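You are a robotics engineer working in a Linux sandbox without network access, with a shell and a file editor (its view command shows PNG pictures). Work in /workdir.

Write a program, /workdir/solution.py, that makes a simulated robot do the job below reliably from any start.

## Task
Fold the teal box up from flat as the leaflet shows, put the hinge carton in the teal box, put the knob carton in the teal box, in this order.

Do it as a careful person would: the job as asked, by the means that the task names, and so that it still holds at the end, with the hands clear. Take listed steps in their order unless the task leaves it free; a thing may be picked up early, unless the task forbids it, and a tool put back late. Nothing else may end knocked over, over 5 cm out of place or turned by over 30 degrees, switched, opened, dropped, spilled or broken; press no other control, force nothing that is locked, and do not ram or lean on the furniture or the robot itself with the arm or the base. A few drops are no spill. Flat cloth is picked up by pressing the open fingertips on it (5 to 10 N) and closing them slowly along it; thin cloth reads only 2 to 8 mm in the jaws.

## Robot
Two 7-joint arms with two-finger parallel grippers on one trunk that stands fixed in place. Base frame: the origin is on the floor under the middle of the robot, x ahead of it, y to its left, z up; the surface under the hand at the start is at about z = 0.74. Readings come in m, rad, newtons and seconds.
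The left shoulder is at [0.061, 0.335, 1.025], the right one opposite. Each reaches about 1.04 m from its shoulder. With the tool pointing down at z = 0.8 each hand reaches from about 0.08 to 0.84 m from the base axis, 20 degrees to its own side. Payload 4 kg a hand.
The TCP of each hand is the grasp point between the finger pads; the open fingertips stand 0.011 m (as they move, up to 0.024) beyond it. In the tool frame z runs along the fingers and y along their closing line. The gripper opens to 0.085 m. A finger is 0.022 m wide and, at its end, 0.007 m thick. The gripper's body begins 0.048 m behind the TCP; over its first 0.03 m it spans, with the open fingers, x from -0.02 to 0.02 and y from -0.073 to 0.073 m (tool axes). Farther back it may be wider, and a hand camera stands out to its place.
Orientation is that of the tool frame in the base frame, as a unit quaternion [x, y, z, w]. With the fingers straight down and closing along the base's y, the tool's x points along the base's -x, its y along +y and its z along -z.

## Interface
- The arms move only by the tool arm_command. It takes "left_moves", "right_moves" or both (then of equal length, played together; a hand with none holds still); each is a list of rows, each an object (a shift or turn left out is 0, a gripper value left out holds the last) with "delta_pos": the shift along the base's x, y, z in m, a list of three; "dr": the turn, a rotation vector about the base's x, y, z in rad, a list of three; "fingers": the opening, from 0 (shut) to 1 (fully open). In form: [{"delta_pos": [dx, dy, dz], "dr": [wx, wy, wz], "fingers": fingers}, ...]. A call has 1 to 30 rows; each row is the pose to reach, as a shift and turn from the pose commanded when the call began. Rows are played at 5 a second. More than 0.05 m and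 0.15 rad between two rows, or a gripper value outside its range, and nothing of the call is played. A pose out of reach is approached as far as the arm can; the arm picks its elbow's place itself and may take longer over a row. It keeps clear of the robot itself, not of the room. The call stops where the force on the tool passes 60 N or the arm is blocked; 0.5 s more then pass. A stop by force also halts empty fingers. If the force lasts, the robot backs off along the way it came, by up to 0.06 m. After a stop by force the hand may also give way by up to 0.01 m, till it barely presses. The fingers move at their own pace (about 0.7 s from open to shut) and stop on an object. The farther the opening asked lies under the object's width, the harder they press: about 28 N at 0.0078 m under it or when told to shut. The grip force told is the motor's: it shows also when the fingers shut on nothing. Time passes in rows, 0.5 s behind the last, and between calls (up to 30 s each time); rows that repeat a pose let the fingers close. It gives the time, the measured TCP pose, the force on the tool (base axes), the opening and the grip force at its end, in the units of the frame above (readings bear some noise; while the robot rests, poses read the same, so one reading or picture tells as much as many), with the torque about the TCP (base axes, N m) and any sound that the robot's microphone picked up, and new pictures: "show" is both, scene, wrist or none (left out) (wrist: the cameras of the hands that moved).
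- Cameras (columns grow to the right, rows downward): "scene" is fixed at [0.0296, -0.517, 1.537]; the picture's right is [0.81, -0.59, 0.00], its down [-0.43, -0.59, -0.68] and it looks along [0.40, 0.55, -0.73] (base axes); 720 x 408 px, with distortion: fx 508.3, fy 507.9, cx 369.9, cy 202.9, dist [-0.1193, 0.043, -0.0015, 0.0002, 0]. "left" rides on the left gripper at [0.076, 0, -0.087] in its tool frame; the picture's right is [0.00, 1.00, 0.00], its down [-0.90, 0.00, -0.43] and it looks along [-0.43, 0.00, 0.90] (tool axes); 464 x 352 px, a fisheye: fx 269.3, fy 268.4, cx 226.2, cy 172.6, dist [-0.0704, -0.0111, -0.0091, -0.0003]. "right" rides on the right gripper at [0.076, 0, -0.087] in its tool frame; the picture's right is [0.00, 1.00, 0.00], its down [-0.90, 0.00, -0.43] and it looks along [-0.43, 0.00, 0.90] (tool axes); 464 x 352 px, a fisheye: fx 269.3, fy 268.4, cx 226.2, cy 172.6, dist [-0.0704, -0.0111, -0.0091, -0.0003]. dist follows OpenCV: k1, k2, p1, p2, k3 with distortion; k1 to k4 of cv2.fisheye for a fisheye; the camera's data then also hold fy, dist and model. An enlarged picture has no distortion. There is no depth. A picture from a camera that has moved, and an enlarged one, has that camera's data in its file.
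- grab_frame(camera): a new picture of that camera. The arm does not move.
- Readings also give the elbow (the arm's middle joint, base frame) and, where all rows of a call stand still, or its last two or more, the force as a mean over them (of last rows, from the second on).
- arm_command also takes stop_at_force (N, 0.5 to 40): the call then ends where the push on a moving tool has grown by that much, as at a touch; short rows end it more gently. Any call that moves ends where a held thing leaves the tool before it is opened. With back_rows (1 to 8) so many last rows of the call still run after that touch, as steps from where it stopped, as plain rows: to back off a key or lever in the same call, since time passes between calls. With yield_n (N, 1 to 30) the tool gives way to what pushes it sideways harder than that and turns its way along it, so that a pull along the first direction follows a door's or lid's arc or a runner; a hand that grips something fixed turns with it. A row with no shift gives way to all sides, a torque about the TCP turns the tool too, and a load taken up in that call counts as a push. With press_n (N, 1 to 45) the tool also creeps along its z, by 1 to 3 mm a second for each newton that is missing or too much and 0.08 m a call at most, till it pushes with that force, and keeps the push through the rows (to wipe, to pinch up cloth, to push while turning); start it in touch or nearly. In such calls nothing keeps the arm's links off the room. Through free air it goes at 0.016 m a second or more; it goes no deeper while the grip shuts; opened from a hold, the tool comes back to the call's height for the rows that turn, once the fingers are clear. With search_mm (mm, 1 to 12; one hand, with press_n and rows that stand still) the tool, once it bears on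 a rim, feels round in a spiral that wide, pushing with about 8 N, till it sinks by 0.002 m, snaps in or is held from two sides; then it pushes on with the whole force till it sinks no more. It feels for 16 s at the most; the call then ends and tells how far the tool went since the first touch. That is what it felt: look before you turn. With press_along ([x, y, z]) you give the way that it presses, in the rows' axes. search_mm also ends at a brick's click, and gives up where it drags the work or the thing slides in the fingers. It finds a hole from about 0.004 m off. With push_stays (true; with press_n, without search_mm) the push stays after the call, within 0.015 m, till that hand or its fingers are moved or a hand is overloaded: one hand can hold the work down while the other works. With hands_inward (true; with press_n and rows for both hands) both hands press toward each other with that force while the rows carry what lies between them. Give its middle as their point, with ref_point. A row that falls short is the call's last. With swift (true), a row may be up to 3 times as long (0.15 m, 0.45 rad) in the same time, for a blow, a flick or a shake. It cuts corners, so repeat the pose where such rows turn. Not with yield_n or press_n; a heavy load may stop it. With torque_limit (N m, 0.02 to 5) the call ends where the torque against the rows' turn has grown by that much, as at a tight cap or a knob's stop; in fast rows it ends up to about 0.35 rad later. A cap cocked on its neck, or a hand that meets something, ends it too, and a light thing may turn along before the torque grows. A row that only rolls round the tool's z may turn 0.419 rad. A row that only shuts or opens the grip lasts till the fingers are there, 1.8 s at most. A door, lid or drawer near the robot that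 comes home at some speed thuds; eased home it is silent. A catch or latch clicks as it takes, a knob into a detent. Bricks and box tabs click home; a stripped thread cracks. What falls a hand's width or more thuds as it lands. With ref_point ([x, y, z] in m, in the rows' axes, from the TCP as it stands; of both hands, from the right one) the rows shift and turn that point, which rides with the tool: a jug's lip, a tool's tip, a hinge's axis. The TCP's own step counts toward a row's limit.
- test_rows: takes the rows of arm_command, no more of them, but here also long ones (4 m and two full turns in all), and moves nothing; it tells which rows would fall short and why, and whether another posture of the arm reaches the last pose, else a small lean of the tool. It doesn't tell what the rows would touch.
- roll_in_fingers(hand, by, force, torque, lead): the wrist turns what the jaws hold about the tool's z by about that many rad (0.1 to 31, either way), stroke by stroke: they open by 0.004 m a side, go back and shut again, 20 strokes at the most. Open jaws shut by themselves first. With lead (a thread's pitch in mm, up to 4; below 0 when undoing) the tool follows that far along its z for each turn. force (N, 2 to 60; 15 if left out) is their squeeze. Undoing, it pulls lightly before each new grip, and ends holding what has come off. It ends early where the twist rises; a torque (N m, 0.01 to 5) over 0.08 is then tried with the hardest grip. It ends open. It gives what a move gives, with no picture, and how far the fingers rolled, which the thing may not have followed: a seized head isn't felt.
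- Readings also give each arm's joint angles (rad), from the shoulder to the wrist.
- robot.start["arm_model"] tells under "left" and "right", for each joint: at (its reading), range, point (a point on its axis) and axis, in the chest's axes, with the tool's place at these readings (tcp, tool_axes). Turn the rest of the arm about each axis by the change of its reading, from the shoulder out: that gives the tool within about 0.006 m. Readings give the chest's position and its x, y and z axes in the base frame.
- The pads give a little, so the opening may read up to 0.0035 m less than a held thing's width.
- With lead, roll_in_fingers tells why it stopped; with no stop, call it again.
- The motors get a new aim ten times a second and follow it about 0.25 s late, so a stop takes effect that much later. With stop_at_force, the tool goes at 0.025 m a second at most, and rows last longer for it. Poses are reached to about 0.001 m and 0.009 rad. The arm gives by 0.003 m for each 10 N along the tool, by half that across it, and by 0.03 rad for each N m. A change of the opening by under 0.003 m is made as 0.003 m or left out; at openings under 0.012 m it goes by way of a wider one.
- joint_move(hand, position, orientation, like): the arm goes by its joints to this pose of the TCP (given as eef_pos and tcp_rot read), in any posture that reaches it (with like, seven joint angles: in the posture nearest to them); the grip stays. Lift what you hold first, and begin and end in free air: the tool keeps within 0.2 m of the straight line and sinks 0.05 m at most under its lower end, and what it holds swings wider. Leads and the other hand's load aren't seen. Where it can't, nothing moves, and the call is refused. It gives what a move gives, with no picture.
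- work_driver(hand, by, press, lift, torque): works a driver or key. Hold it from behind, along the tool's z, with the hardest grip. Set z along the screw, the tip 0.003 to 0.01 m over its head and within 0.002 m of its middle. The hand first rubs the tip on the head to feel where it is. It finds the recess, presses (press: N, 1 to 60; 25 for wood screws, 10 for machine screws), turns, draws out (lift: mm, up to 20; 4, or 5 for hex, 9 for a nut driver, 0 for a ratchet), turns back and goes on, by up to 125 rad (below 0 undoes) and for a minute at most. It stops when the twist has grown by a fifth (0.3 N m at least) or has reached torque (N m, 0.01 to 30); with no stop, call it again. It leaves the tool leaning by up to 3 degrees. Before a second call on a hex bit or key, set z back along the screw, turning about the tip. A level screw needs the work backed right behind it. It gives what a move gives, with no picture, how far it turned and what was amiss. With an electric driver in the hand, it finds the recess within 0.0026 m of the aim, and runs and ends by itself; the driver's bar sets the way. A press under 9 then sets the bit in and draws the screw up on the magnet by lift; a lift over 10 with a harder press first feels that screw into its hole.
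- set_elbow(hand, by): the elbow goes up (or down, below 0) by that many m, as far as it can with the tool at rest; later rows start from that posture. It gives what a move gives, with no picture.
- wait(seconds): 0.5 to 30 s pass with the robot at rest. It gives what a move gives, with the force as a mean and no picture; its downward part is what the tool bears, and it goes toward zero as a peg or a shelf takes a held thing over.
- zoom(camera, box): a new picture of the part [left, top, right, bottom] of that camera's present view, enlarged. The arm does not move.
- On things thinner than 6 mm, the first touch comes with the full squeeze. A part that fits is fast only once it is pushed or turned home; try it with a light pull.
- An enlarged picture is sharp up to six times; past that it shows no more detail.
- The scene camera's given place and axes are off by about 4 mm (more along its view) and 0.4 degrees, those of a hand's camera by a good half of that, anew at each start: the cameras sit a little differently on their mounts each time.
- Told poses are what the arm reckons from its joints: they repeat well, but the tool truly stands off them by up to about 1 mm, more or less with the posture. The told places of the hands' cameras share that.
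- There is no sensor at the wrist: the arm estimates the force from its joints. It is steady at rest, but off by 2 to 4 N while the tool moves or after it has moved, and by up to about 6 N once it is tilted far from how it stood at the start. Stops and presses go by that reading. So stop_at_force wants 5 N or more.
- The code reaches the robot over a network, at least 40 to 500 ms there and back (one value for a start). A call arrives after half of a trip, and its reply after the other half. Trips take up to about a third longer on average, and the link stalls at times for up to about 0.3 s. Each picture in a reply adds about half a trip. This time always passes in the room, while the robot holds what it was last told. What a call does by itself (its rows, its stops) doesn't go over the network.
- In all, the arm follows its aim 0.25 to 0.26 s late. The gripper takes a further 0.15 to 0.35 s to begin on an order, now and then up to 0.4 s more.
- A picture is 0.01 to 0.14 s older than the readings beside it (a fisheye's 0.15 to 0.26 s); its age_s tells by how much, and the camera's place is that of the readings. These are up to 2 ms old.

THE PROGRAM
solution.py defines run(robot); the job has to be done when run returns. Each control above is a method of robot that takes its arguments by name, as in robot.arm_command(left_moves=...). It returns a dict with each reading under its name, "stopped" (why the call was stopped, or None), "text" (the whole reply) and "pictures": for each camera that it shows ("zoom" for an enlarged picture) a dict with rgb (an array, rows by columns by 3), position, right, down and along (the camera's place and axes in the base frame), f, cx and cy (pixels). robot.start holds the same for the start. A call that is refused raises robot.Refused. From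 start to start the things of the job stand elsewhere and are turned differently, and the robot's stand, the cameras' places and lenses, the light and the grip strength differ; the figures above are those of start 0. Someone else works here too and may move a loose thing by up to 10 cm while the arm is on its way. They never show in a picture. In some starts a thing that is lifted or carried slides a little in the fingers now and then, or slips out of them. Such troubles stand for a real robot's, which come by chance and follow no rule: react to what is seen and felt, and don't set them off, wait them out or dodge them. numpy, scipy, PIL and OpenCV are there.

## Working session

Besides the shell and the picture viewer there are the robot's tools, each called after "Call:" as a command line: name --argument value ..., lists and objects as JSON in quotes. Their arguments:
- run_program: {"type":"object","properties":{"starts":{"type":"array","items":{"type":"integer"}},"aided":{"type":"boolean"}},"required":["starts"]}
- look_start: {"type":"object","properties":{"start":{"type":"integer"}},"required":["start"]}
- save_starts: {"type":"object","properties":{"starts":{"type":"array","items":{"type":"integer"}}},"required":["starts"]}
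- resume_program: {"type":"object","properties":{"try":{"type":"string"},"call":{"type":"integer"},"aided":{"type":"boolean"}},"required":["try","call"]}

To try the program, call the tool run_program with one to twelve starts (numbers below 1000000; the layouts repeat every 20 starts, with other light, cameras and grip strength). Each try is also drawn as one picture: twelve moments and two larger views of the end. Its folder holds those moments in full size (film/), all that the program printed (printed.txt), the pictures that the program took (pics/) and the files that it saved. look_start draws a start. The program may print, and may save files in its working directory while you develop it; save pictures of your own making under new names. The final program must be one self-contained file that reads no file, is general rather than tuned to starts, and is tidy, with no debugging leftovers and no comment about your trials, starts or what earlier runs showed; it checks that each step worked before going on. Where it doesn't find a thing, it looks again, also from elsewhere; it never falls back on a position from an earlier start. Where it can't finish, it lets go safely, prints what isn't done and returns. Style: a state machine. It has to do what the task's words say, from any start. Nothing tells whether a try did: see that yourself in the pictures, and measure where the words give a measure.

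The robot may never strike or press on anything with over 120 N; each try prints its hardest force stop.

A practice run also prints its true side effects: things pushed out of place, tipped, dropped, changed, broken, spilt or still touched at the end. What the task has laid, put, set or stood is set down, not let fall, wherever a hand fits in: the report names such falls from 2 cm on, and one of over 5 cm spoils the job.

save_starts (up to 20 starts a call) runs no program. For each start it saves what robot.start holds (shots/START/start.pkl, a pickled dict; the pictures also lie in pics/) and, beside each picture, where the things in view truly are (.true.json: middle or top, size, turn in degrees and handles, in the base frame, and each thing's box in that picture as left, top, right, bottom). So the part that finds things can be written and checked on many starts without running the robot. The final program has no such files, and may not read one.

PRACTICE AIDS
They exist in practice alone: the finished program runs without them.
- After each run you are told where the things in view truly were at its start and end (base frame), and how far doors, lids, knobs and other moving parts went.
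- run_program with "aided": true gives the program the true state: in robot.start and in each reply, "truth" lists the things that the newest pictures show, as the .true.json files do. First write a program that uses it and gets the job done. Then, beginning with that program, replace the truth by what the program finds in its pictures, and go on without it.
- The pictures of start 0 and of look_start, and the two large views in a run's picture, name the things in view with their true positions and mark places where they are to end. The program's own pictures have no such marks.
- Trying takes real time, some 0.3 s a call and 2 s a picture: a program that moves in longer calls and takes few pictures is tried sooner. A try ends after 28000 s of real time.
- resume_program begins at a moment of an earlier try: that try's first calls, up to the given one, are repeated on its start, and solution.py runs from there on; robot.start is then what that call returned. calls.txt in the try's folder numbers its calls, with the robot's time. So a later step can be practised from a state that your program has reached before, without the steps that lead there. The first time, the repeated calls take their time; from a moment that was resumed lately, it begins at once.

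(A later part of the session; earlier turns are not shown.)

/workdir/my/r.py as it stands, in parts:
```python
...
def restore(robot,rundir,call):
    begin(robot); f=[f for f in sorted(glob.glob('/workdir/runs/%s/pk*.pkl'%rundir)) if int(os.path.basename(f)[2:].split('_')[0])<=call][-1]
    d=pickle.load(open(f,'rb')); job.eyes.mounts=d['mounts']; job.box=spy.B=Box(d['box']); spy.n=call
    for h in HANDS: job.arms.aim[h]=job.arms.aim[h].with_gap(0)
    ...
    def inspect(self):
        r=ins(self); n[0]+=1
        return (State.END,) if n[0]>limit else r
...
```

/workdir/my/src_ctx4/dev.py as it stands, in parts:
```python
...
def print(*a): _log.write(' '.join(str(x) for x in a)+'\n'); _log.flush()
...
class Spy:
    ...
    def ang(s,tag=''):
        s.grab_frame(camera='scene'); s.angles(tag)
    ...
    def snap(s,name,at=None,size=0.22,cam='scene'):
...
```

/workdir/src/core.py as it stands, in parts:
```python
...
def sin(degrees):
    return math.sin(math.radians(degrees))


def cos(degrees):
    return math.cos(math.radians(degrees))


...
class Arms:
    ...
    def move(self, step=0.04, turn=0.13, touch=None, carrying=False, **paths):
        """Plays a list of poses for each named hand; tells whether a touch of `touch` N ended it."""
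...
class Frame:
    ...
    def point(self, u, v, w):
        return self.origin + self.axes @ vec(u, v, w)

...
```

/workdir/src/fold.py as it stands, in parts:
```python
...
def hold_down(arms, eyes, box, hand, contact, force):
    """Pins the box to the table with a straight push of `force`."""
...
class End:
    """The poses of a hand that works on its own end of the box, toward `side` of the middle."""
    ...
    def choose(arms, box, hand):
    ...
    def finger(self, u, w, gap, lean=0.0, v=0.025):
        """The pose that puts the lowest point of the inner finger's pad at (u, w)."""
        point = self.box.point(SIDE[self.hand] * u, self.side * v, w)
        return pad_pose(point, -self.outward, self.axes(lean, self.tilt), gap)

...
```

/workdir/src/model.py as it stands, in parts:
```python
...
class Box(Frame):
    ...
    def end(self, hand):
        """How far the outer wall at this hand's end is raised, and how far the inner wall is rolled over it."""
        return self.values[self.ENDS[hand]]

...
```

```bash
cd /workdir && cat src/sight.py src/picture.py src/dev.py my/d.py my/r.py my/mk.sh my/lg.sh my/sheet.py my/ed.py
```

```text
class View:
    """A picture as evidence for one thing: how much each pixel looks like it, and which pixels count."""

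    LEVELS = (8, 4, 2, 1)

    def __init__(self, picture, likeness, weight):
        rows, columns = likeness.shape
        self.picture = picture
        self.levels = {level: [cv2.resize(image.astype(np.float32), (columns // level, rows // level), interpolation=cv2.INTER_AREA)
                               for image in (likeness, weight)] for level in self.LEVELS}

    def residual(self, thing, level, picture=None):
        """The thing as it would show less the thing as it does, in the picture made `level` times smaller."""
        likeness, weight = self.levels[level]
        rows, columns = likeness.shape
        canvas = (picture or self.picture).paint(thing, (3 * columns, 3 * rows))
        painted = cv2.resize(canvas, (columns, rows), interpolation=cv2.INTER_AREA) * np.float32(1 / 255)
        return cv2.GaussianBlur((painted - likeness) * weight, (5, 5), 1.0).ravel()


def residuals(views, thing, level):
    return np.concatenate([view.residual(thing, level) for view in views])


def misfit(views, thing):
    """The pixels where the thing and the pictures disagree, as a share of those that show it."""
    shown = sum((likeness * weight).sum() for likeness, weight in (view.levels[2] for view in views))
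    return (np.abs(residuals(views, thing, 2)) > 0.5).sum() / shown if shown > 10 else math.inf


def refine(residual, values, nudges, doubts, rounds=4):
    """Gauss-Newton steps, with slopes taken over `nudges` and each value trusted to within its doubt."""
    start, stiffness = values, 2.5 * (nudges / doubts) ** 2
    for _ in range(rounds):
        slopes = np.array([residual(values + nudge) - residual(values - nudge) for nudge in np.diag(nudges)]) / 2
        pull = slopes @ residual(values) + stiffness * (values - start) / nudges
        step = np.linalg.solve(slopes @ slopes.T + np.diag(stiffness), pull)
        values = values - nudges * step.clip(-6, 6)
        if np.abs(step).max() < 0.3:
            break
    return values


def table_grid(cell, height=0.0):
    """Points a `cell` apart over all of the table that the hands can reach; rows run along x, columns along y."""
    x, y = np.arange(0.1, 0.95, cell), np.arange(-0.75, 0.75, cell)
    return np.stack(np.broadcast_arrays(x[:, None], y, TABLE + height), axis=-1)


def search_box(pictures, folds):
    """Where on the table a box folded this far fits the teal of the pictures best, or None."""
    cell = 0.005
    grid = table_grid(cell)
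    evidence = sum(picture.sample(picture.colours["teal"].astype(np.float32) - picture.colours["wood"], grid) for picture in pictures)
    best, most = None, 0.4
    for yaw in range(0, 180, 3):
        inside = np.zeros((121, 121), np.uint8)
        for points, _ in Box(vec(0, 0, yaw, *folds)).shapes(UP):
            cv2.fillPoly(inside, [np.rint(points[:, 1::-1] / cell + 60).astype(np.int32)], 1)
        scores = cv2.filter2D(evidence, -1, (2.0 * inside - grown(inside, 3)) / inside.sum(), borderType=cv2.BORDER_CONSTANT)
        if scores.max() > most:
            best, most = Box(vec(*grid.reshape(-1, 3)[scores.argmax(), :2], yaw, *folds)), scores.max()
    return best


def box_view(picture, box):
    """How much of each pixel is teal card that hangs together with where `box` would show; cartons don't count."""
    colours = picture.colours
    labels = cv2.connectedComponents(grown(colours["teal"], 4).astype(np.uint8))[1]
    region = np.isin(labels, labels[colours["teal"] & (picture.paint(box, labels.shape[::-1]) > 0)])
    red, green, _ = cv2.split(picture.rgb.astype(np.float32))
    tint, mixture = (green - red) / (green + red + 10), np.zeros_like(red)
    if region.any():
        table = min(np.median(tint[grown(region, 6) & ~region]), -0.03) + 0.01
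        card = np.percentile(tint[region & colours["teal"]], 25)
        mixture = np.clip((tint - table) / (card - table), 0, 1) * region
    cartons = ndimage.binary_fill_holes(grown(colours["orange"] | colours["yellow"], 3))
    cartons |= grown(colours["white"] & grown(cartons, 30), 3)
    return View(picture, 2 * mixture / (1 + mixture), picture.uncovered & ~cartons)


WALL_STATES = [(angle, 0, 0) for angle in (0, 16, 30, 45, 60, 70, 80, 90, 100)]
END_STATES = ((0, 0), (0, 25), (0, 60), (20, 80), (45, 110), (45, 40), (70, 135), (90, 180))
CREASE_STATES = ([([index, Box.EARS["left", side], Box.EARS["right", side]], WALL_STATES) for side, index in Box.WALLS.items()]
                 + [(index, range(60, 101, 10)) for index in Box.WALLS.values()]
                 + [(index, END_STATES) for index in Box.ENDS.values()]
                 + [(index, range(-12, 121, 6)) for index in Box.EARS.values()])


def fit_box(views, box):
    """The place and the crease angles, near those of `box`, that explain the views best."""
    def residual(values):
        return residuals(views, Box(values), level)

    values = box.values
    for level in View.LEVELS:
        for index, states in CREASE_STATES:
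            trials = np.tile(values, (len(states) + 1, 1))
            trials[1:, index] = states
            values = min(trials, key=lambda trial: np.square(residual(trial)).sum() + (trial != values).any())
        values = refine(residual, values, level * vec(0.001, 0.001, 0.4, *[1.5] * 10), vec(0.05, 0.05, 15, *[12] * 10))
    return Box(values)


def fit_mounts(pictures, box):
    """The mount of each hand's camera, from its pictures of the unmoved flat blank with the hand turned two ways."""
    views = {hand: [box_view(picture, box) for picture in pictures[hand]] for hand in HANDS}

    def residual(values):
        blank = Box(vec(*values[:3], *FLAT))
        return np.concatenate([view.residual(blank, level, Picture(view.picture.data, mount, ()))
                               for hand, mount in zip(HANDS, values[3:].reshape(2, 6)) for view in views[hand]])

    values = np.append(box.values[:3], np.zeros(12))
    for level in (4, 2, 1):
        values = refine(residual, values, level * vec(0.001, 0.001, 0.3, *np.tile(np.repeat((0.001, 0.003), 3), 2)),
                        vec(0.05, 0.05, 10, *np.tile(np.repeat((0.0025, 0.005), 3), 2)))
    return dict(zip(HANDS, values[3:].reshape(2, 6)))


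def carton_sightings(picture, kind):
    """Each patch of the carton's colour and about its size, as a view with a first guess of x, y, z and yaw."""
    cell, colours = 0.0025, picture.colours
    grid = table_grid(cell, kind.size[2] / 2)
    _, labels, stats, _ = cv2.connectedComponentsWithStats(grown(colours[kind.colour], 2).astype(np.uint8))
    for label in 1 + np.flatnonzero(stats[1:, cv2.CC_STAT_AREA] > 200):
        pixels = cv2.findNonZero(((labels == label) & colours[kind.colour]).astype(np.uint8))
        patch = cv2.fillConvexPoly(np.zeros(labels.shape, np.float32), cv2.convexHull(pixels), 1.0)
        purity = (colours[kind.colour] | grown(colours["white"], 3) | ~picture.uncovered)[patch > 0].mean()
        backdrop = (colours["wood"] | colours["teal"])[grown(patch, 9) & ~grown(patch, 3) & picture.uncovered]
        if purity > 0.7 and backdrop.sum() > 0.5 * backdrop.size:
            places = grid[picture.sample(patch, grid) > 0.5][:, :2]
            if 0.3 < len(places) * cell ** 2 / (kind.size[0] * kind.size[1]) < 3.5:
                spread = np.linalg.eigh(np.cov(places.T))[1][:, 1]
                yield View(picture, patch, picture.uncovered), vec(*places.mean(axis=0), TABLE, math.degrees(math.atan2(*spread[::-1])))


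def fit_carton(views, guess, kind):
    """The stance and place near the guess that explain the views best; its height is fitted where there are several."""
    best, least = None, math.inf
    for size, turn in itertools.product(kind.stances(), (0, 60, 120)):
        values = guess + vec(0, 0, 0, turn)
        for level in (4, 2, 1):
            values = refine(lambda values: residuals(views, Carton(kind, size, values), level), values,
                            level * vec(0.001, 0.001, 0.001, 1.5), vec(0.03, 0.03, 0.02 if len(views) > 1 else 0.0002, 40))
        carton = Carton(kind, size, values)
        if best is None or misfit(views, carton) < least - 0.01:
            best, least = carton, misfit(views, carton)
        if least < 0.01:
            break
    return best


def find_carton(pictures, kind):
    """The carton as the pictures show it, or None."""
    sightings = [(view, fit_carton([view], guess, kind)) for picture in pictures for view, guess in carton_sightings(picture, kind)]
    sightings = [(view, carton) for view, carton in sightings if misfit([view], carton) < 0.15]
    if not sightings:
        return None
    _, best = max(sightings, key=lambda sighting: sighting[0].levels[8][0].sum())
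    views = [view for view, carton in sightings if np.linalg.norm(carton.origin - best.origin) < 0.08]
    return fit_carton(views, best.values, kind) if len(views) > 1 else best


class Eyes:
    """Takes pictures, and keeps what is known of how the cameras sit on their mounts."""

    def __init__(self, arms):
        self.arms = arms
        self.mounts = {}

    def take(self, *cameras):
        robot = self.arms.robot
        robot.wait(seconds=0.5)
        hands = [self.arms.pose(hand) for hand in HANDS]
        return [Picture(robot.grab_frame(camera=camera)["pictures"][camera], self.mounts.get(camera, np.zeros(6)), hands)
                for camera in cameras]

    def locate(self, box, camera):
        """The box where this camera shows it now, folded as it was."""
        views = [box_view(picture, box) for picture in self.take(camera)]
        place, folds = box.values[:3], box.values[3:]
        for level in (8, 4, 2):
            place = refine(lambda place: residuals(views, Box(vec(*place, *folds)), level), place,
                           level * vec(0.001, 0.001, 0.4), vec(0.02, 0.02, 5))
        found = Box(vec(*place, *folds))
        if misfit(views, found) > 0.15:
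            raise Setback("the box is not where it was")
        return found


def grown(mask, by):
    return cv2.dilate(mask.astype(np.uint8), np.ones((2 * by + 1, 2 * by + 1), np.uint8)) > 0


class Picture:
    """A camera picture, taken with the hands at these poses, that knows where points of the room fall in it.

    `mount` is how the camera sits off its told place: a shift and a turn (rad), in its own axes.
    """

    def __init__(self, data, mount, hands):
        told = np.column_stack([data["right"], data["down"], data["along"]])
        self.data, self.hands, self.rgb = data, hands, data["rgb"]
        self.position = data["position"] + told @ mount[:3]
        self.axes = told @ Rotation.from_rotvec(mount[3:]).as_matrix()

    def project(self, points):
        """Pixel (column, row) of each point; points out of sight land outside the picture."""
        local = (points - self.position) @ self.axes
        off_axis = np.hypot(local[..., 0], local[..., 1]) + 1e-9
        angle = np.arctan2(off_axis, local[..., 2])
        fisheye = self.data["model"] == "fisheye"
        widest = 1.25 if fisheye else 0.85
        beyond, angle = (angle - widest).clip(min=0), angle.clip(max=widest)
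        if fisheye:
            radius = angle * np.polyval([*self.data["dist"][::-1], 1.0], angle ** 2)
        else:
            k1, k2, _, _, k3 = self.data["dist"]
            radius = np.tan(angle) * np.polyval([k3, k2, k1, 1.0], np.tan(angle) ** 2)
        flat = local[..., :2] * ((radius + beyond) / off_axis)[..., None]
        return flat * (self.data["f"], self.data["fy"]) + (self.data["cx"], self.data["cy"])

    def sample(self, image, points):
        """The values of `image`, which is as large as the picture, at a grid of points of the room; 0 outside it."""
        return cv2.remap(image, self.project(points).astype(np.float32), None, cv2.INTER_LINEAR)

    def paint(self, thing, size):
        """The thing's silhouette, 255 on 0, as it would show in this picture made `size` (columns, rows) large."""
        shapes = thing.shapes(self.position)
        pixels = (self.project(np.vstack([points for points, _ in shapes])) + 0.5) * size / self.rgb.shape[1::-1] - 0.5
        pixels, first = np.rint(pixels * 16).astype(np.int32), 0
        canvas = np.zeros(size[::-1], np.uint8)
        for points, filled in shapes:
            cv2.fillPoly(canvas, [pixels[first:first + len(points)]], 255 * filled, shift=4)
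            first += len(points)
        return canvas

    @cached_property
    def colours(self):
        """Masks of the pixels that have the colour of the box, of each carton, of a label and of the table."""
        smooth = cv2.blur(self.rgb, (3, 3)).astype(np.float32) / 255
        hue, saturation, value = cv2.split(cv2.cvtColor(smooth, cv2.COLOR_RGB2HSV))

        def within(hues, saturations, dimmest):
            return (hues[0] <= hue) & (hue <= hues[1]) & (saturations[0] <= saturation) & (saturation <= saturations[1]) & (value > dimmest)

        return {"teal": within((150, 200), (0.25, 1), 0.04), "orange": within((5, 28), (0.5, 1), 0.15),
                "yellow": within((39, 60), (0.45, 1), 0.15), "white": within((0, 360), (0, 0.2), 0.4),
                "wood": within((20, 45), (0.12, 0.48), 0.2)}

    @cached_property
    def uncovered(self):
        """True where the picture shows the room, false where a hand or the lens's rim is in the way."""
        covered = (cv2.blur(self.rgb.max(axis=2), (5, 5)) < 10).astype(np.uint8)
        grid = np.array(list(itertools.product((0, 0.5, 1), (0, 0.5, 1), np.linspace(0, 1, 9))))
        for pose in self.hands:
            for low, high in zip(*hand_blocks(pose.gap)):
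                points = (low + (high - low) * grid) @ pose.axes.T + pose.position
                ahead = points[(points - self.position) @ self.axes[:, 2] > 0.035]
                if len(ahead):
                    cv2.fillConvexPoly(covered, cv2.convexHull(self.project(ahead).astype(np.int32)), 1)
        return ~grown(covered, 2)

# ---------------- dev only
import pickle,os
np.set_printoptions(precision=1,suppress=True,linewidth=160)
_log=open('log.txt','w')
def print(*a): _log.write(' '.join(str(x) for x in a)+'\n'); _log.flush()
def hand_boxes(o):
    tip=finger_reach(o); h=o/2; B=[]
    for s in (1,-1):
        B+=[(-.011,.011,s*h,s*(h+.0075),tip-.038,tip),(-.011,.011,s*h,s*(h+.016),tip-.045,tip-.008),
            (-.014,.014,s*h,s*(h+.030),tip-.056,tip-.038),(-.014,.014,s*h,s*(.055+h*.45),tip-.068,tip-.05)]
    B+=[(-.02,.02,-.063-h*.24,.063+h*.24,-.095,-.045),(-.038,.038,-.045,.045,-.14,-.068),(-.046,.046,-.046,.046,-.33,-.13),
        (.03,.108,-.017,.017,-.122,-.08),(.04,.083,-.046,.046,-.175,-.135),(-.062,-.03,-.02,.02,-.13,-.085)]
    B=np.array(B).reshape(-1,3,2); return B.min(2),B.max(2)
_G=np.array([(a,b,c) for a in (0,.5,1) for b in (0,.25,.5,.75,1) for c in (0,.25,.5,.75,1)])
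def hand_pts(P):
    lo,hi=hand_boxes(P.gap); return (lo[:,None]+(hi-lo)[:,None]*_G[None]).reshape(-1,3)@P.axes.T+P.position
def hand_dist(P,pts):
    lo,hi=hand_boxes(P.gap); q=(pts-P.position)@P.axes
    d=np.maximum(lo[None]-q[:,None],q[:,None]-hi[None]); return (np.linalg.norm(np.maximum(d,0),axis=2)+np.minimum(d.max(2),0)).min()
def clear(A,B): return min(hand_dist(A,hand_pts(B)),hand_dist(B,hand_pts(A)))
class Spy:
    def __init__(s,robot):
        s.r=robot; s.start=robot.start; s.Refused=robot.Refused; s.n=0; s.truth={}; s.take(robot.start); s.B=None; s.arms=None; s.verbose=True; s.fine=False; s.J=open('joints.txt','w'); s.cam=robot.start.get('pictures',{}).get('scene')
    def take(s,r):
        t=r.get('truth')
        if t:
            for x in t: s.truth[x['name']]=x
    def __getattr__(s,name):
        def f(**kw):
            r=getattr(s.r,name)(**kw); s.n+=1; s.take(r)
            if name=='joint_move' and s.verbose: print('#%d JM'%s.n,kw['hand'],np.degrees(s.arms.readings[kw['hand']+'_joint angles']).round(),'->',np.degrees(r[kw['hand']+'_joint angles']).round(),r['stopped'] or '')
            return r
        return f
    def arm_command(s,**kw):
        a=s.arms; n=len(kw.get('left_moves') or kw.get('right_moves')); c=9; P={}
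        for i in sorted(set(list(range(0,n,2))+[n-1])):
            for h in HANDS:
                m=kw.get(h+'_moves'); A=a.aim[h]
                P[h]=A if m is None else Pose(A.position+m[i]['delta_pos'],Rotation.from_rotvec(m[i]['dr']).as_matrix()@A.axes,m[i]['fingers']*.085)
            c=min(c,clear(*[P[h].shifted(a.lag(h)) for h in HANDS]))
        if c<0.002: print('CLEARANCE',c); raise RuntimeError('clearance')
        r=s.r.arm_command(**kw); s.n+=1; s.take(r)
        ex=[l[:110] for l in r['text'].split('\n') if not l.startswith(('left_','right_','chest','t:','left joints','right joints')) and l.strip()]
        if s.verbose or ex or c<.012:
            Rm=s.B.axes if s.B else np.eye(3); o=s.B.origin if s.B else 0; out=[]
            for h in HANDS:
                p=Pose(np.array(r[h+'_eef_pos']),Rotation.from_quat(r[h+'_tcp_rot']).as_matrix(),max(0,r[h+'_opening'])); F=np.array(r[h+'_contact_force'])@Rm; e=(p.position-P[h].position)@Rm*1000
                if h+'_moves' in kw or np.linalg.norm(F)>6:
                    out.append('%s:%d,%d,%.1f e%d,%d,%d F%d,%d,%d'%(h[0],*np.round((p.tip()-o)@Rm*1000,1),*np.round(e),*np.round(F))+(' o%.1f'%(p.gap*1000) if p.gap>.002 else ''))
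            s.J.write('#%d '%s.n+' | '.join(' '.join('%d'%x for x in np.degrees(r[h+'_joint angles']))+' E%d,%d,%d'%tuple(np.array(r[h+'_elbow'])*100) for h in HANDS)+'\n'); s.J.flush()
            print('#%d'%s.n,*out,'c%d'%(c*1000) if c<.04 else '',*ex)
        return r
    def now(s):
        flip=sin(s.truth['teal box']['yaw'])<0
        m={'back':'NF'[flip],'front':'FN'[flip],'right':'LR'[flip],'left':'RL'[flip]}
        return {''.join(m.get(w,w[0]) for w in n.split()[2:]):t['now'] for n,t in s.truth.items() if 'now' in t}
    def angles(s,tag=''):
        if 'teal box' not in s.truth: return
        b=s.truth['teal box']; T=s.box(); d=''
        if s.B: d='d%d,%d,%.1f'%(*(s.B.local(T.origin)*1000).round()[:2],math.degrees(math.asin(T.axes[:,0]@s.B.axes[:,1])))
        print('  >',tag,d,'tilt%s'%b.get('tilt') if b.get('tilt') else '',*[k+('=%.1f' if s.fine else '=%.0f')%a for k,a in sorted(s.now().items()) if abs(a)>0.5])
    def ang(s,tag=''):
        s.grab_frame(camera='scene'); s.angles(tag)
    def box(s):
        t=s.truth['teal box']; return Frame([t['centre'][0],t['centre'][1],.74],t['yaw']%180)
    def snap(s,name,at=None,size=0.22,cam='scene'):
        if cam!='scene': r=s.grab_frame(camera=cam); p=r['pictures'][cam]
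        else:
            if s.cam is None: s.cam=s.grab_frame(camera='scene')['pictures']['scene']
            c=s.cam; at=s.B.point(0,0,.06) if at is None else at
            d=np.asarray(at)-c['position']; z=d@c['along']; u=c['cx']+c['f']*(d@c['right'])/z; v=c['cy']+c['f']*(d@c['down'])/z; w=c['f']*size/z
            hh,ww=c['rgb'].shape[:2]
            r=s.zoom(camera=cam,box=[int(max(0,u-w)),int(max(0,v-w*hh/ww)),int(min(ww,u+w)),int(min(hh,v+w*hh/ww))]); p=r['pictures']['zoom']
        cv2.imwrite(f's{s.n:03d}_{name}.png',p['rgb'][:,:,::-1]); s.angles(name)
def setup(robot):
    global spy
    if 'arm_model' not in robot.start: robot.start['arm_model']=pickle.load(open('/workdir/shots/0/start.pkl','rb'))['arm_model']
    spy=Spy(robot); arms=Arms(spy); spy.arms=arms
    if 'teal box' not in spy.truth: spy.grab_frame(camera='scene')
    if 'teal box' in spy.truth: spy.B=spy.box()
    return arms

def tlook(arms,tag):
    D={}
    for c in ('scene','left','right'): D[c]=spy.grab_frame(camera=c)['pictures'][c]
    pickle.dump(dict(pics=D,truth=dict(spy.truth),now=spy.now(),tag=tag,poses={h:vars(arms.pose(h)) for h in HANDS}),open('look%03d_%s.pkl'%(spy.n,tag),'wb'))
    spy.angles('LOOK '+tag+' #%d'%spy.n); spy.B=spy.box(); return spy.B

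# ---- dev driver
import time,traceback
KEYS='Fw Nw LFe LNe RFe RNe Low Lwt Liw Row Rwt Riw'.split()
def tvals():
    if 'teal box' not in spy.truth: return None
    b=spy.truth['teal box']; a=[spy.now().get(k,0) for k in KEYS]; return vec(*b['centre'][:2],b['yaw']%180,*a[:7],a[7]+a[8],a[9],a[10]+a[11])
def dump(tag,pics,**kw): pickle.dump(dict(pics=[(p.data,[vars(h) for h in p.hands]) for p in pics],mounts=job.eyes.mounts,box=job.box.values if job.box else None,truth=dict(spy.truth),tv=tvals(),**kw),open('pk%03d_%s.pkl'%(spy.n,tag),'wb'))
def wrap(name):
    f=getattr(Job,name)
    def g(self,*a):
        if name!='inspect': print('#%d %s'%(spy.n,name.upper()),*[getattr(x,'name',x) for x in a])
        r=f(self,*a); spy.B=self.box
        if name=='inspect':
            tv=tvals(); v=self.box.values
            print('  see#%d m%.3f'%(spy.n,LM[0]),(v[:3]*(1000,1000,1)).round(1) if tv is None else (v-tv)[:3]*(1000,1000,1),' '.join('%d'%round(a)+('/%d'%round(b) if tv is not None and abs(a-b)>5 else '') for a,b in zip(v[3:],(v if tv is None else tv)[3:])),*['%s%s'%(k.name[0],(self.box.local(c.origin)*1000).round()) for k,c in self.inside.items()])
        if name=='calibrate': print('  mounts',*[(m*(1000,1000,1000,57,57,57)) for m in self.eyes.mounts.values()])
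        return r
    setattr(Job,name,g)
for st in State:
    if st is not State.END: wrap(st.name.lower())
LM=[0]
_fb=fit_box
def fit_box(views,box):
    b=_fb(views,box); LM[0]=misfit(views,b); return b
_tk=Eyes.take
def take(self,*c):
    p=_tk(self,*c); dump('_'.join(x[0] for x in c),p,cams=c); return p
Eyes.take=take
_lo=Eyes.locate
def locate(self,box,camera):
    b=_lo(self,box,camera)
    if b.offset(box)>.003: print('  locate#%d off %.1f'%(spy.n,b.offset(box)*1000))
    return b
Eyes.locate=locate
_fc=find_carton
def find_carton(pics,kind):
    c=_fc(pics,kind)
    if len(pics)!=2:
        t=spy.truth.get(kind.name)
        print('  carton#%d'%spy.n,kind.name[0],len(pics),None if c is None else ((c.values-((*t['centre'][:2],t['foot_top_z'][0],t['yaw']+90) if t else 0))*(1000,1000,1000,1)+(0,0,0,90))%(1e9,1e9,1e9,180)-(0,0,0,90) if 0 else None if c is None else np.append((c.values[:3]-((*t['centre'][:2],t['foot_top_z'][0]) if t else 0))*1000,(c.values[3]-(t['yaw'] if t else 90))%180-90),'' if c is None or c.size==kind.size else c.size)
    return c
def begin(robot):
    global job,spy
    if 'arm_model' not in robot.start: robot.start['arm_model']=pickle.load(open('/workdir/shots/0/start.pkl','rb'))['arm_model']
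    spy=Spy(robot); spy.verbose=False; job=Job(spy); spy.arms=job.arms
def run(robot):
    begin(robot)
    try: job.run()
    except Exception as e: print('EXC',repr(e),[(f.name,f.lineno) for f in traceback.extract_tb(e.__traceback__)][1:])
import glob
def restore(robot,rundir,call):
    begin(robot); f=[f for f in sorted(glob.glob('/workdir/runs/%s/pk*.pkl'%rundir)) if int(os.path.basename(f)[2:].split('_')[0])<=call][-1]
    d=pickle.load(open(f,'rb')); job.eyes.mounts=d['mounts']; job.box=spy.B=Box(d['box']); spy.n=call
    for h in HANDS: job.arms.aim[h]=job.arms.aim[h].with_gap(0)
def machine(limit=99):
    fb=Job.find_box; n=[0]; ins=Job.inspect
    def first(self): Job.find_box=fb; return (State.INSPECT,)
    def inspect(self):
        r=ins(self); n[0]+=1
        return (State.END,) if n[0]>limit else r
    Job.find_box=first; Job.inspect=inspect; job.run()
def run(robot):
    try: go(robot)
    except Exception as e: print('EXC',repr(e),[(f.name,f.lineno) for f in traceback.extract_tb(e.__traceback__)][1:])
#!/bin/bash
cd /workdir; cat src/core.py src/picture.py src/model.py src/sight.py src/fold.py src/carry.py src/job.py src/dev.py my/d.py $@ > solution.py; python3 -m pyflakes solution.py 2>/dev/null | head; python3 -c "import ast;ast.parse(open('/workdir/solution.py').read())"
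#!/bin/bash
# lg.sh [n last runs] [grep pattern]
for d in $(ls -d /workdir/runs/* | tail -${1:-1}); do echo "== $d"; grep -E "${2:-.}" $d/log.txt | cut -c1-220; done
import sys,glob,cv2,numpy as np,os
d=sorted(glob.glob('/workdir/runs/*'))[-1] if len(sys.argv)<2 or sys.argv[1]=='-' else glob.glob(f'/workdir/runs/{sys.argv[1]}*')[0]
cols=int(sys.argv[2]) if len(sys.argv)>2 else 2
pat=sys.argv[3] if len(sys.argv)>3 else 's[0-9]*.png'
fs=sorted(glob.glob(d+'/'+pat))
if len(sys.argv)>4: fs=eval('fs['+sys.argv[4]+']')
W=1440//max(cols,2); ims=[]
for f in fs:
    im=cv2.imread(f); h=int(W*0.58); s=min(W/im.shape[1],h/im.shape[0]); im=cv2.resize(im,None,fx=s,fy=s,interpolation=cv2.INTER_AREA)
    o=np.zeros((h,W,3),np.uint8); o[:im.shape[0],:im.shape[1]]=im[:h,:W]
    cv2.putText(o,os.path.basename(f)[:-4],(4,16),0,0.5,(0,0,255),2); ims.append(o)
while len(ims)%cols: ims.append(np.zeros_like(ims[0]))
cv2.imwrite('/workdir/my/a.png',np.vstack([np.hstack(ims[i:i+cols]) for i in range(0,len(ims),cols)]))
class F:
    def __init__(s,n): s.p='/workdir/'+(n if '/' in n else 'src/%s.py'%n); s.t=open(s.p).read()
    def rep(s,a,b):
        assert a in s.t,a
        s.t=s.t.replace(a,b); open(s.p,'w').write(s.t); return s
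    def cut(s,a,b,new):
        i=s.t.index(a); j=s.t.index(b,i) if b else len(s.t); s.t=s.t[:i]+new+s.t[j:]; open(s.p,'w').write(s.t); return s
```

```bash
cd /workdir; cat runs/050_start0/log.txt | cut -c1-200 | tail -50; cat my/g.py
```

```text
  see#27 m0.000 [ 1.2 -1.3  0.1] -2 0 1 1 1 1 0 2 1 -1
#27 LIFT_WALL -1
sunk 0.4 lag 2.0
  see#50 m0.000 [ 1.5 -1.5  0.1] 16 0 1 1 2 2 0 0 1 0
#50 RAISE_WALL -1
  see#71 m0.000 [ 1.3 -1.   0. ] 85 1 -5 0 -4 1 1 -1 1 0
#71 LIFT_WALL 1
  locate#78 off 3.2
sunk -0.3 lag 2.5
  see#93 m0.000 [ 1.8 -1.1 -0.2] 82 18 -5 -1 -4 1 1 -1 1 -1
#93 RAISE_WALL 1
  see#112 m0.000 [ 1.3 -1.4  0.1] 81 85 -5 -11 -4 -10 2 -4 1 -1
#112 FOLD_EAR right -1
  see#133 m0.000 [ 1.6 -0.9  0.3] 76 85 -5 -11 80 -10 2 -4 3 -5
#133 FOLD_EAR left -1
  see#151 m0.000 [ 1.4 -1.4  0.2] 75 85 81 -11 81 -11 3 -6/0 3 -5
#151 FOLD_EAR left 1
  see#169 m0.000 [ 0.5 -0.9  0.2] 75 77 81 79 81 -11 2 -3 3 -5
#169 FOLD_EAR right 1
  see#188 m0.000 [ 1.  -1.   0.3] 75 76 81 80 81 80 3 -5/0 2 -3
#188 LIFT_END left
sunk -0.7 lag 2.5
  see#211 m0.001 [ 1.5 -1.4  0.3] 75 76 81 79 81 80 0 32 2 -4
#211 ROLL_END left
#223 r:-26,12,100.2 e-1,0,0 F-1,-2,0 c8
pinch 0.0092
#234 l:106,-26,18.2 e1,-1,17 F-4,1,2 o10.0  heard: click, click stopped in row 11 (left hand): the held thing left the tool; the commanded pose is now the measured one
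  > press gap 0.009 F 30 38 d1,3,-0.3  Fw=88 LFe=90 LNe=90 Liw=90 Low=90 Lwt=91 Nw=91 RFe=76 RNe=78
  see#248 m0.001 [ 0.1 -0.7  0.8] 88 92 87 96/90 77 79 90 177 2 -3
#248 LIFT_END right
sunk -0.3 lag 1.9
  see#271 m0.001 [ 0.4 -0.6  0.3] 88 91 87 96/90 77 79 90 177 0 30
#271 ROLL_END right
pinch 0.0028
  see#297 m0.001 [ 0.4 -0.  -0.1] 88 90 87 96/90 77 81 90 175 2 29
#297 ROLL_END right
pinch 0.0028
  see#322 m0.000 [ 0.6 -0.7  0.2] 88 91 88 96/90 78 81 90 176 4 29
#322 ROLL_END right
pinch 0.0028
  see#348 m0.000 [ 0.5 -0.2  0.3] 88 89 87 96/90 79 81 90 176 4 31
#348 ROLL_END right
pinch 0.0028
  see#373 m0.001 [ 0.8 -0.9  0.2] 88 89 87 96/90 79 81 90 174/179 4 31
#373 ROLL_END right
pinch 0.0028
  see#398 m0.000 [-0.7  0.2  0.6] 87 93 88 96/90 80 81 90 175 4 32
#398 GIVE_UP ROLL_END
Gave up trying to roll an end wall and latch it. Not done: fold the teal box, put the hinge carton in the box, put the knob carton in the box.
#398 RECOVER
def go(robot):
    restore(robot,'048_start17',25); spy.verbose=True; machine(1)
```

```bash
cd /workdir && cat > my/g.py <<'EOF'
def go(robot):
    restore(robot,'050_start0',271); spy.verbose=True
    arms,box,eyes=job.arms,job.box,job.eyes
    job.inspect(); box=job.box
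    hand='right'; end=End.choose(arms,box,hand); print('end',end.side,end.tilt)
    hold_down(arms, eyes, box, 'left', end.holder, 30)
    at=box.point(-.17,0,.04)
    arms.move(**{hand: [end.finger(0.258, w, 0.0, v=0.0) for w in (0.1, 0.01, 0.01)]}); spy.snap('a',at,.14)
    for u, w in ((0.241, 0.01), (0.229, 0.024), (0.216, 0.032)):
        arms.move(step=0.005, **{hand: [end.finger(u, w, 0.0, v=0.0) ]}); spy.snap('b',at,.14)
    for a in (20,30,40,60,90):
        arms.move(**{hand: [end.finger(0.115 + 0.102 * cos(a), 0.102 * sin(a), 0.0, v=0.025 * (a - 20) / 70)]}); spy.snap('c%d'%a,at,.14)
EOF
my/mk.sh my/r.py my/g.py
```

```text
(no output)
```

Call:
resume_program --try "050_start0" --call 271 --aided true

```text
start 0: the program ran to its end; ended at 545 s after 30 calls; force stops 0; side effects: kit box is still touched; picture: runs/051_start0/film.png
truly, at the start (base frame, m): teal box middle [0.465, -0.081, 0.741], turned 47.0 degrees; hinge carton middle [0.482, 0.276, 0.754], turned 142.0 degrees; teal box inside top [0.462, -0.079, 0.743], turned 47.0 degrees; knob carton middle [0.379, -0.346, 0.754], turned -152.0 degrees; teal box left front ear middle [0.444, -0.246, 0.741], turned to 0.0 degrees (shut 90.0, open 0.0); teal box left wall top middle [0.346, -0.209, 0.741], turned to 0.0 degrees (shut 90.0, open 0.0); teal box left outer wall middle [0.37, -0.184, 0.741], turned to 0.0 degrees (shut 90.0, open 0.0); teal box left inner wall middle [0.323, -0.234, 0.741], turned to 0.0 degrees (shut 90.0, open 0.0); teal box right back ear middle [0.486, 0.083, 0.741], turned to 0.0 degrees (shut 90.0, open 0.0); teal box front wall middle [0.537, -0.148, 0.741], turned to 0.0 degrees (shut 90.0, open 0.0); teal box back wall middle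 [0.393, -0.014, 0.741], turned to 0.0 degrees (shut 90.0, open 0.0); teal box right outer wall middle [0.561, 0.021, 0.741], turned to 0.0 degrees (shut 90.0, open 0.0); teal box right wall top middle [0.584, 0.047, 0.741], turned to 0.0 degrees (shut 90.0, open 0.0); teal box right inner wall middle [0.608, 0.072, 0.741], turned to 0.0 degrees (shut 90.0, open 0.0); teal box left back ear middle [0.302, -0.114, 0.741], turned to 0.0 degrees (shut 90.0, open 0.0); teal box right front ear middle [0.628, -0.049, 0.741], turned to 0.0 degrees (shut 90.0, open 0.0)
truly, at the end (base frame, m): teal box middle [0.467, -0.082, 0.741], turned 45.0 degrees; hinge carton middle [0.482, 0.276, 0.754], turned 142.0 degrees; teal box inside top [0.464, -0.08, 0.743], turned 45.0 degrees; knob carton middle [0.379, -0.346, 0.754], turned -152.0 degrees; teal box front wall middle [0.515, -0.131, 0.773], turned to 87.6 degrees (shut 90.0, open 0.0); teal box right inner wall middle [0.539, -0.011, 0.773], turned to 89.5 degrees (shut 90.0, open 0.0); teal box right front ear middle [0.568, -0.035, 0.773], turned to 89.6 degrees (shut 90.0, open 0.0); teal box right outer wall middle [0.544, -0.006, 0.773], turned to 89.5 degrees (shut 90.0, open 0.0); teal box right wall top middle [0.542, -0.008, 0.805], turned to 89.8 degrees (shut 90.0, open 0.0); teal box back wall middle [0.419, -0.035, 0.773], turned to 88.5 degrees (shut 90.0, open 0.0); teal box right back ear middle [0.515, 0.018, 0.773], turned to 89.6 degrees (shut 90.0, open 0.0); teal box left back ear middle [0.362, -0.134, 0.773], turned to 78.6 degrees (shut 90.0, open 0.0); teal box left front ear middle [0.415, -0.189, 0.773], turned to 76.2 degrees (shut 90.0, open 0.0); teal box left outer wall middle [0.368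, -0.181, 0.743], turned to 2.4 degrees (shut 90.0, open 0.0); teal box left wall top middle [0.343, -0.206, 0.744], turned to -1.3 degrees (shut 90.0, open 0.0); teal box left inner wall middle [0.322, -0.227, 0.76], turned to 29.9 degrees (shut 90.0, open 0.0)
truly, parts that move: teal box left front ear turns from 90 (shut) to 0 (open) degrees: 0 at the start, -17.1 to 157.3 on the way, 76.2 at the end; teal box left wall top turns from 90 (shut) to 0 (open) degrees: 0 at the start, -1.3 to 10.8 on the way, -1.3 at the end; teal box left outer wall turns from 90 (shut) to 0 (open) degrees: 0 at the start, 0 to 15 on the way, 2.4 at the end; teal box left inner wall turns from 90 (shut) to 0 (open) degrees: 0 at the start, 0 to 64.1 on the way, 29.9 at the end; teal box right back ear turns from 90 (shut) to 0 (open) degrees: 0 at the start, -22.7 to 153.6 on the way, 89.6 at the end; teal box front wall turns from 90 (shut) to 0 (open) degrees: 0 at the start, 0 to 142.5 on the way, 87.6 at the end; teal box back wall turns from 90 (shut) to 0 (open) degrees: 0 at the start, 0 to 144.6 on the way, 88.5 at the end; teal box right outer wall turns from 90 (shut) to 0 (open) degrees: 0 at the start, 0 to 90.5 on the way, 89.5 at the end
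```

```bash
cd /workdir && my/lg.sh; python3 my/sheet.py - 3
```

```text
== /workdir/runs/051_start0
  see#274 m0.001 [ 0.  -0.6  0.3] 88/0 91 87 96/90 78 79 90 177 0 31
end 1 10
#275 l:25,-11,105.7 e0,0,1 F1,1,-1 
#276 l:24,-12,15.0 e-1,0,0 F-2,0,-1 
#277 l:24,-12,4.0 e-1,0,12 F-2,7,18 
#278 l:24,-12,3.7 e-1,-3,17 F-3,8,26 
#279 l:24,-12,3.6 e-1,-7,18 F-2,1,24 
#280 l:24,-12,3.6 e-1,-7,21 F-2,2,27 
#283 l:24,-12,3.6 e-1,-7,21 F-2,2,27 r:-258,11,12.1 e0,1,0 F0,-1,2 
  > a d0,0,-0.3  Fw=88 LFe=90 LNe=90 Liw=90 Low=90 Lwt=90 Nw=91 RFe=76 RNe=78 Riw=29
#286 l:24,-12,3.6 e-1,-7,21 F-2,2,27 r:-243,11,12.8 e-3,1,1 F-6,-1,3 
  > b d0,0,-0.3  Fw=88 LFe=90 LNe=90 Liw=90 Low=90 Lwt=90 Nw=91 RFe=76 RNe=78 Riw=30
#288 l:24,-12,3.6 e-1,-7,21 F-2,2,27 r:-229,11,26.3 e-1,1,0 F-2,0,1 
  > b d0,0,-0.3  Fw=88 LFe=90 LNe=90 Liw=90 Low=90 Lwt=90 Nw=91 RFe=76 RNe=78 Riw=46 Rwt=5
#290 l:24,-12,3.6 e-1,-7,21 F-2,2,27 r:-216,11,34.7 e-1,0,1 F-3,-1,2 
  > b d0,0,-0.3  Fw=88 LFe=90 LNe=90 Liw=90 Low=90 Lwt=90 Nw=91 RFe=76 RNe=78 Riw=57 Row=1 Rwt=8
#292 l:24,-12,3.6 e-1,-7,21 F-2,2,27 r:-211,10,37.3 e-1,0,0 F-3,-1,1 
  > c20 d0,0,-0.3  Fw=88 LFe=90 LNe=90 Liw=90 Low=90 Lwt=90 Nw=91 RFe=76 RNe=78 Riw=60 Row=1 Rwt=10
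#294 l:24,-12,3.6 e-1,-7,21 F-2,2,27 r:-203,14,53.3 e0,1,0 F-3,-3,1 
  > c30 d0,0,-0.3  Fw=88 LFe=90 LNe=90 Liw=90 Low=90 Lwt=90 Nw=90 RFe=76 RNe=78 Riw=58 Row=10 Rwt=10
#296 l:24,-12,3.6 e-1,-7,21 F-2,2,27 r:-194,18,68.1 e-1,1,1 F-3,-2,0 
  > c40 d0,0,-0.3  Fw=88 LFe=90 LNe=90 Liw=90 Low=90 Lwt=90 Nw=89 RFe=76 RNe=78 Riw=59 Row=15 Rwt=11
#298 l:24,-12,3.6 e-1,-7,21 F-2,2,28 r:-165,25,91.0 e0,1,1 F0,-2,1 
  > c60 d1,1,-0.3  Fw=88 LFe=90 LNe=90 Liw=90 Low=90 Lwt=90 Nw=88 RFe=76 RNe=79 Riw=30 Row=2 Rwt=-1
#300 l:24,-12,3.6 e-1,-7,21 F-2,2,28 r:-115,36,104.1 e0,1,0 F-2,-3,1 
  > c90 d1,1,-0.3  Fw=88 LFe=90 LNe=90 Liw=90 Low=90 Lwt=90 Nw=88 RFe=76 RNe=79 Riw=30 Row=2 Rwt=-1
```

View /workdir/my/a.png

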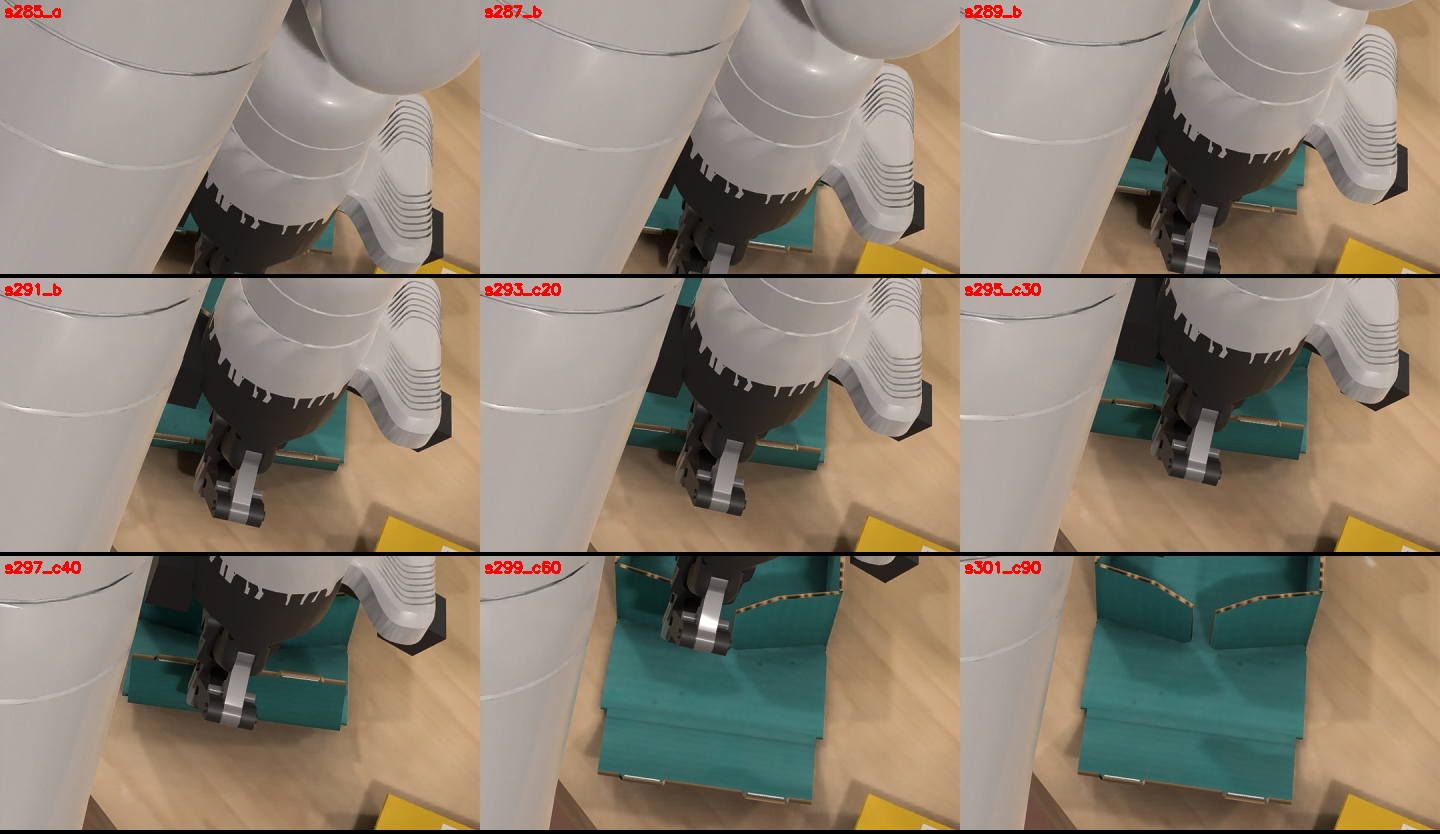

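```bash
cd /workdir && cat > my/g.py <<'EOF'
def go(robot):
    restore(robot,'050_start0',271); spy.verbose=True
    arms,box,eyes=job.arms,job.box,job.eyes
    job.inspect(); box=job.box
    hand='right'; end=End.choose(arms,box,hand); print('end',end.side,end.tilt)
    hold_down(arms, eyes, box, 'left', end.holder, 30)
    at=box.point(-.17,0,.04); L=15
    arms.move(**{hand: [end.finger(0.258, w, 0.0, L, v=0.0) for w in (0.1, 0.01, 0.01)]}); spy.ang('a')
    for u, w in ((0.241, 0.01), (0.229, 0.02), (0.214, 0.028)):
        arms.move(step=0.005, **{hand: [end.finger(u, w, 0.0, L, v=0.0) ]}); spy.ang('b')
    for a in (20,30,40,50,60,75,90):
        r=np.interp(a,(20,50),(.098,.085))
        arms.move(**{hand: [end.finger(0.115 + r * cos(a), r * sin(a), 0.0, L, v=0.025 * (a - 20) / 70)]}); spy.ang('c%d'%a)
    for P in [end.finger(0.11, 0.088, gap, 15) for gap in (0.03, 0.06, 0.075)]+[end.finger(0.088, 0.087, 0.075, 15), end.finger(0.07, 0.08, 0.075, 15),end.finger(0.066, 0.072, 0.06, 15), end.finger(0.064, 0.066, 0.048, 15),end.finger(0.066, 0.055, 0.045, 10)]:
        arms.move(step=.01,**{hand:[P]}); spy.ang('d')
EOF
my/mk.sh my/r.py my/g.py
```

```text
(no output)
```

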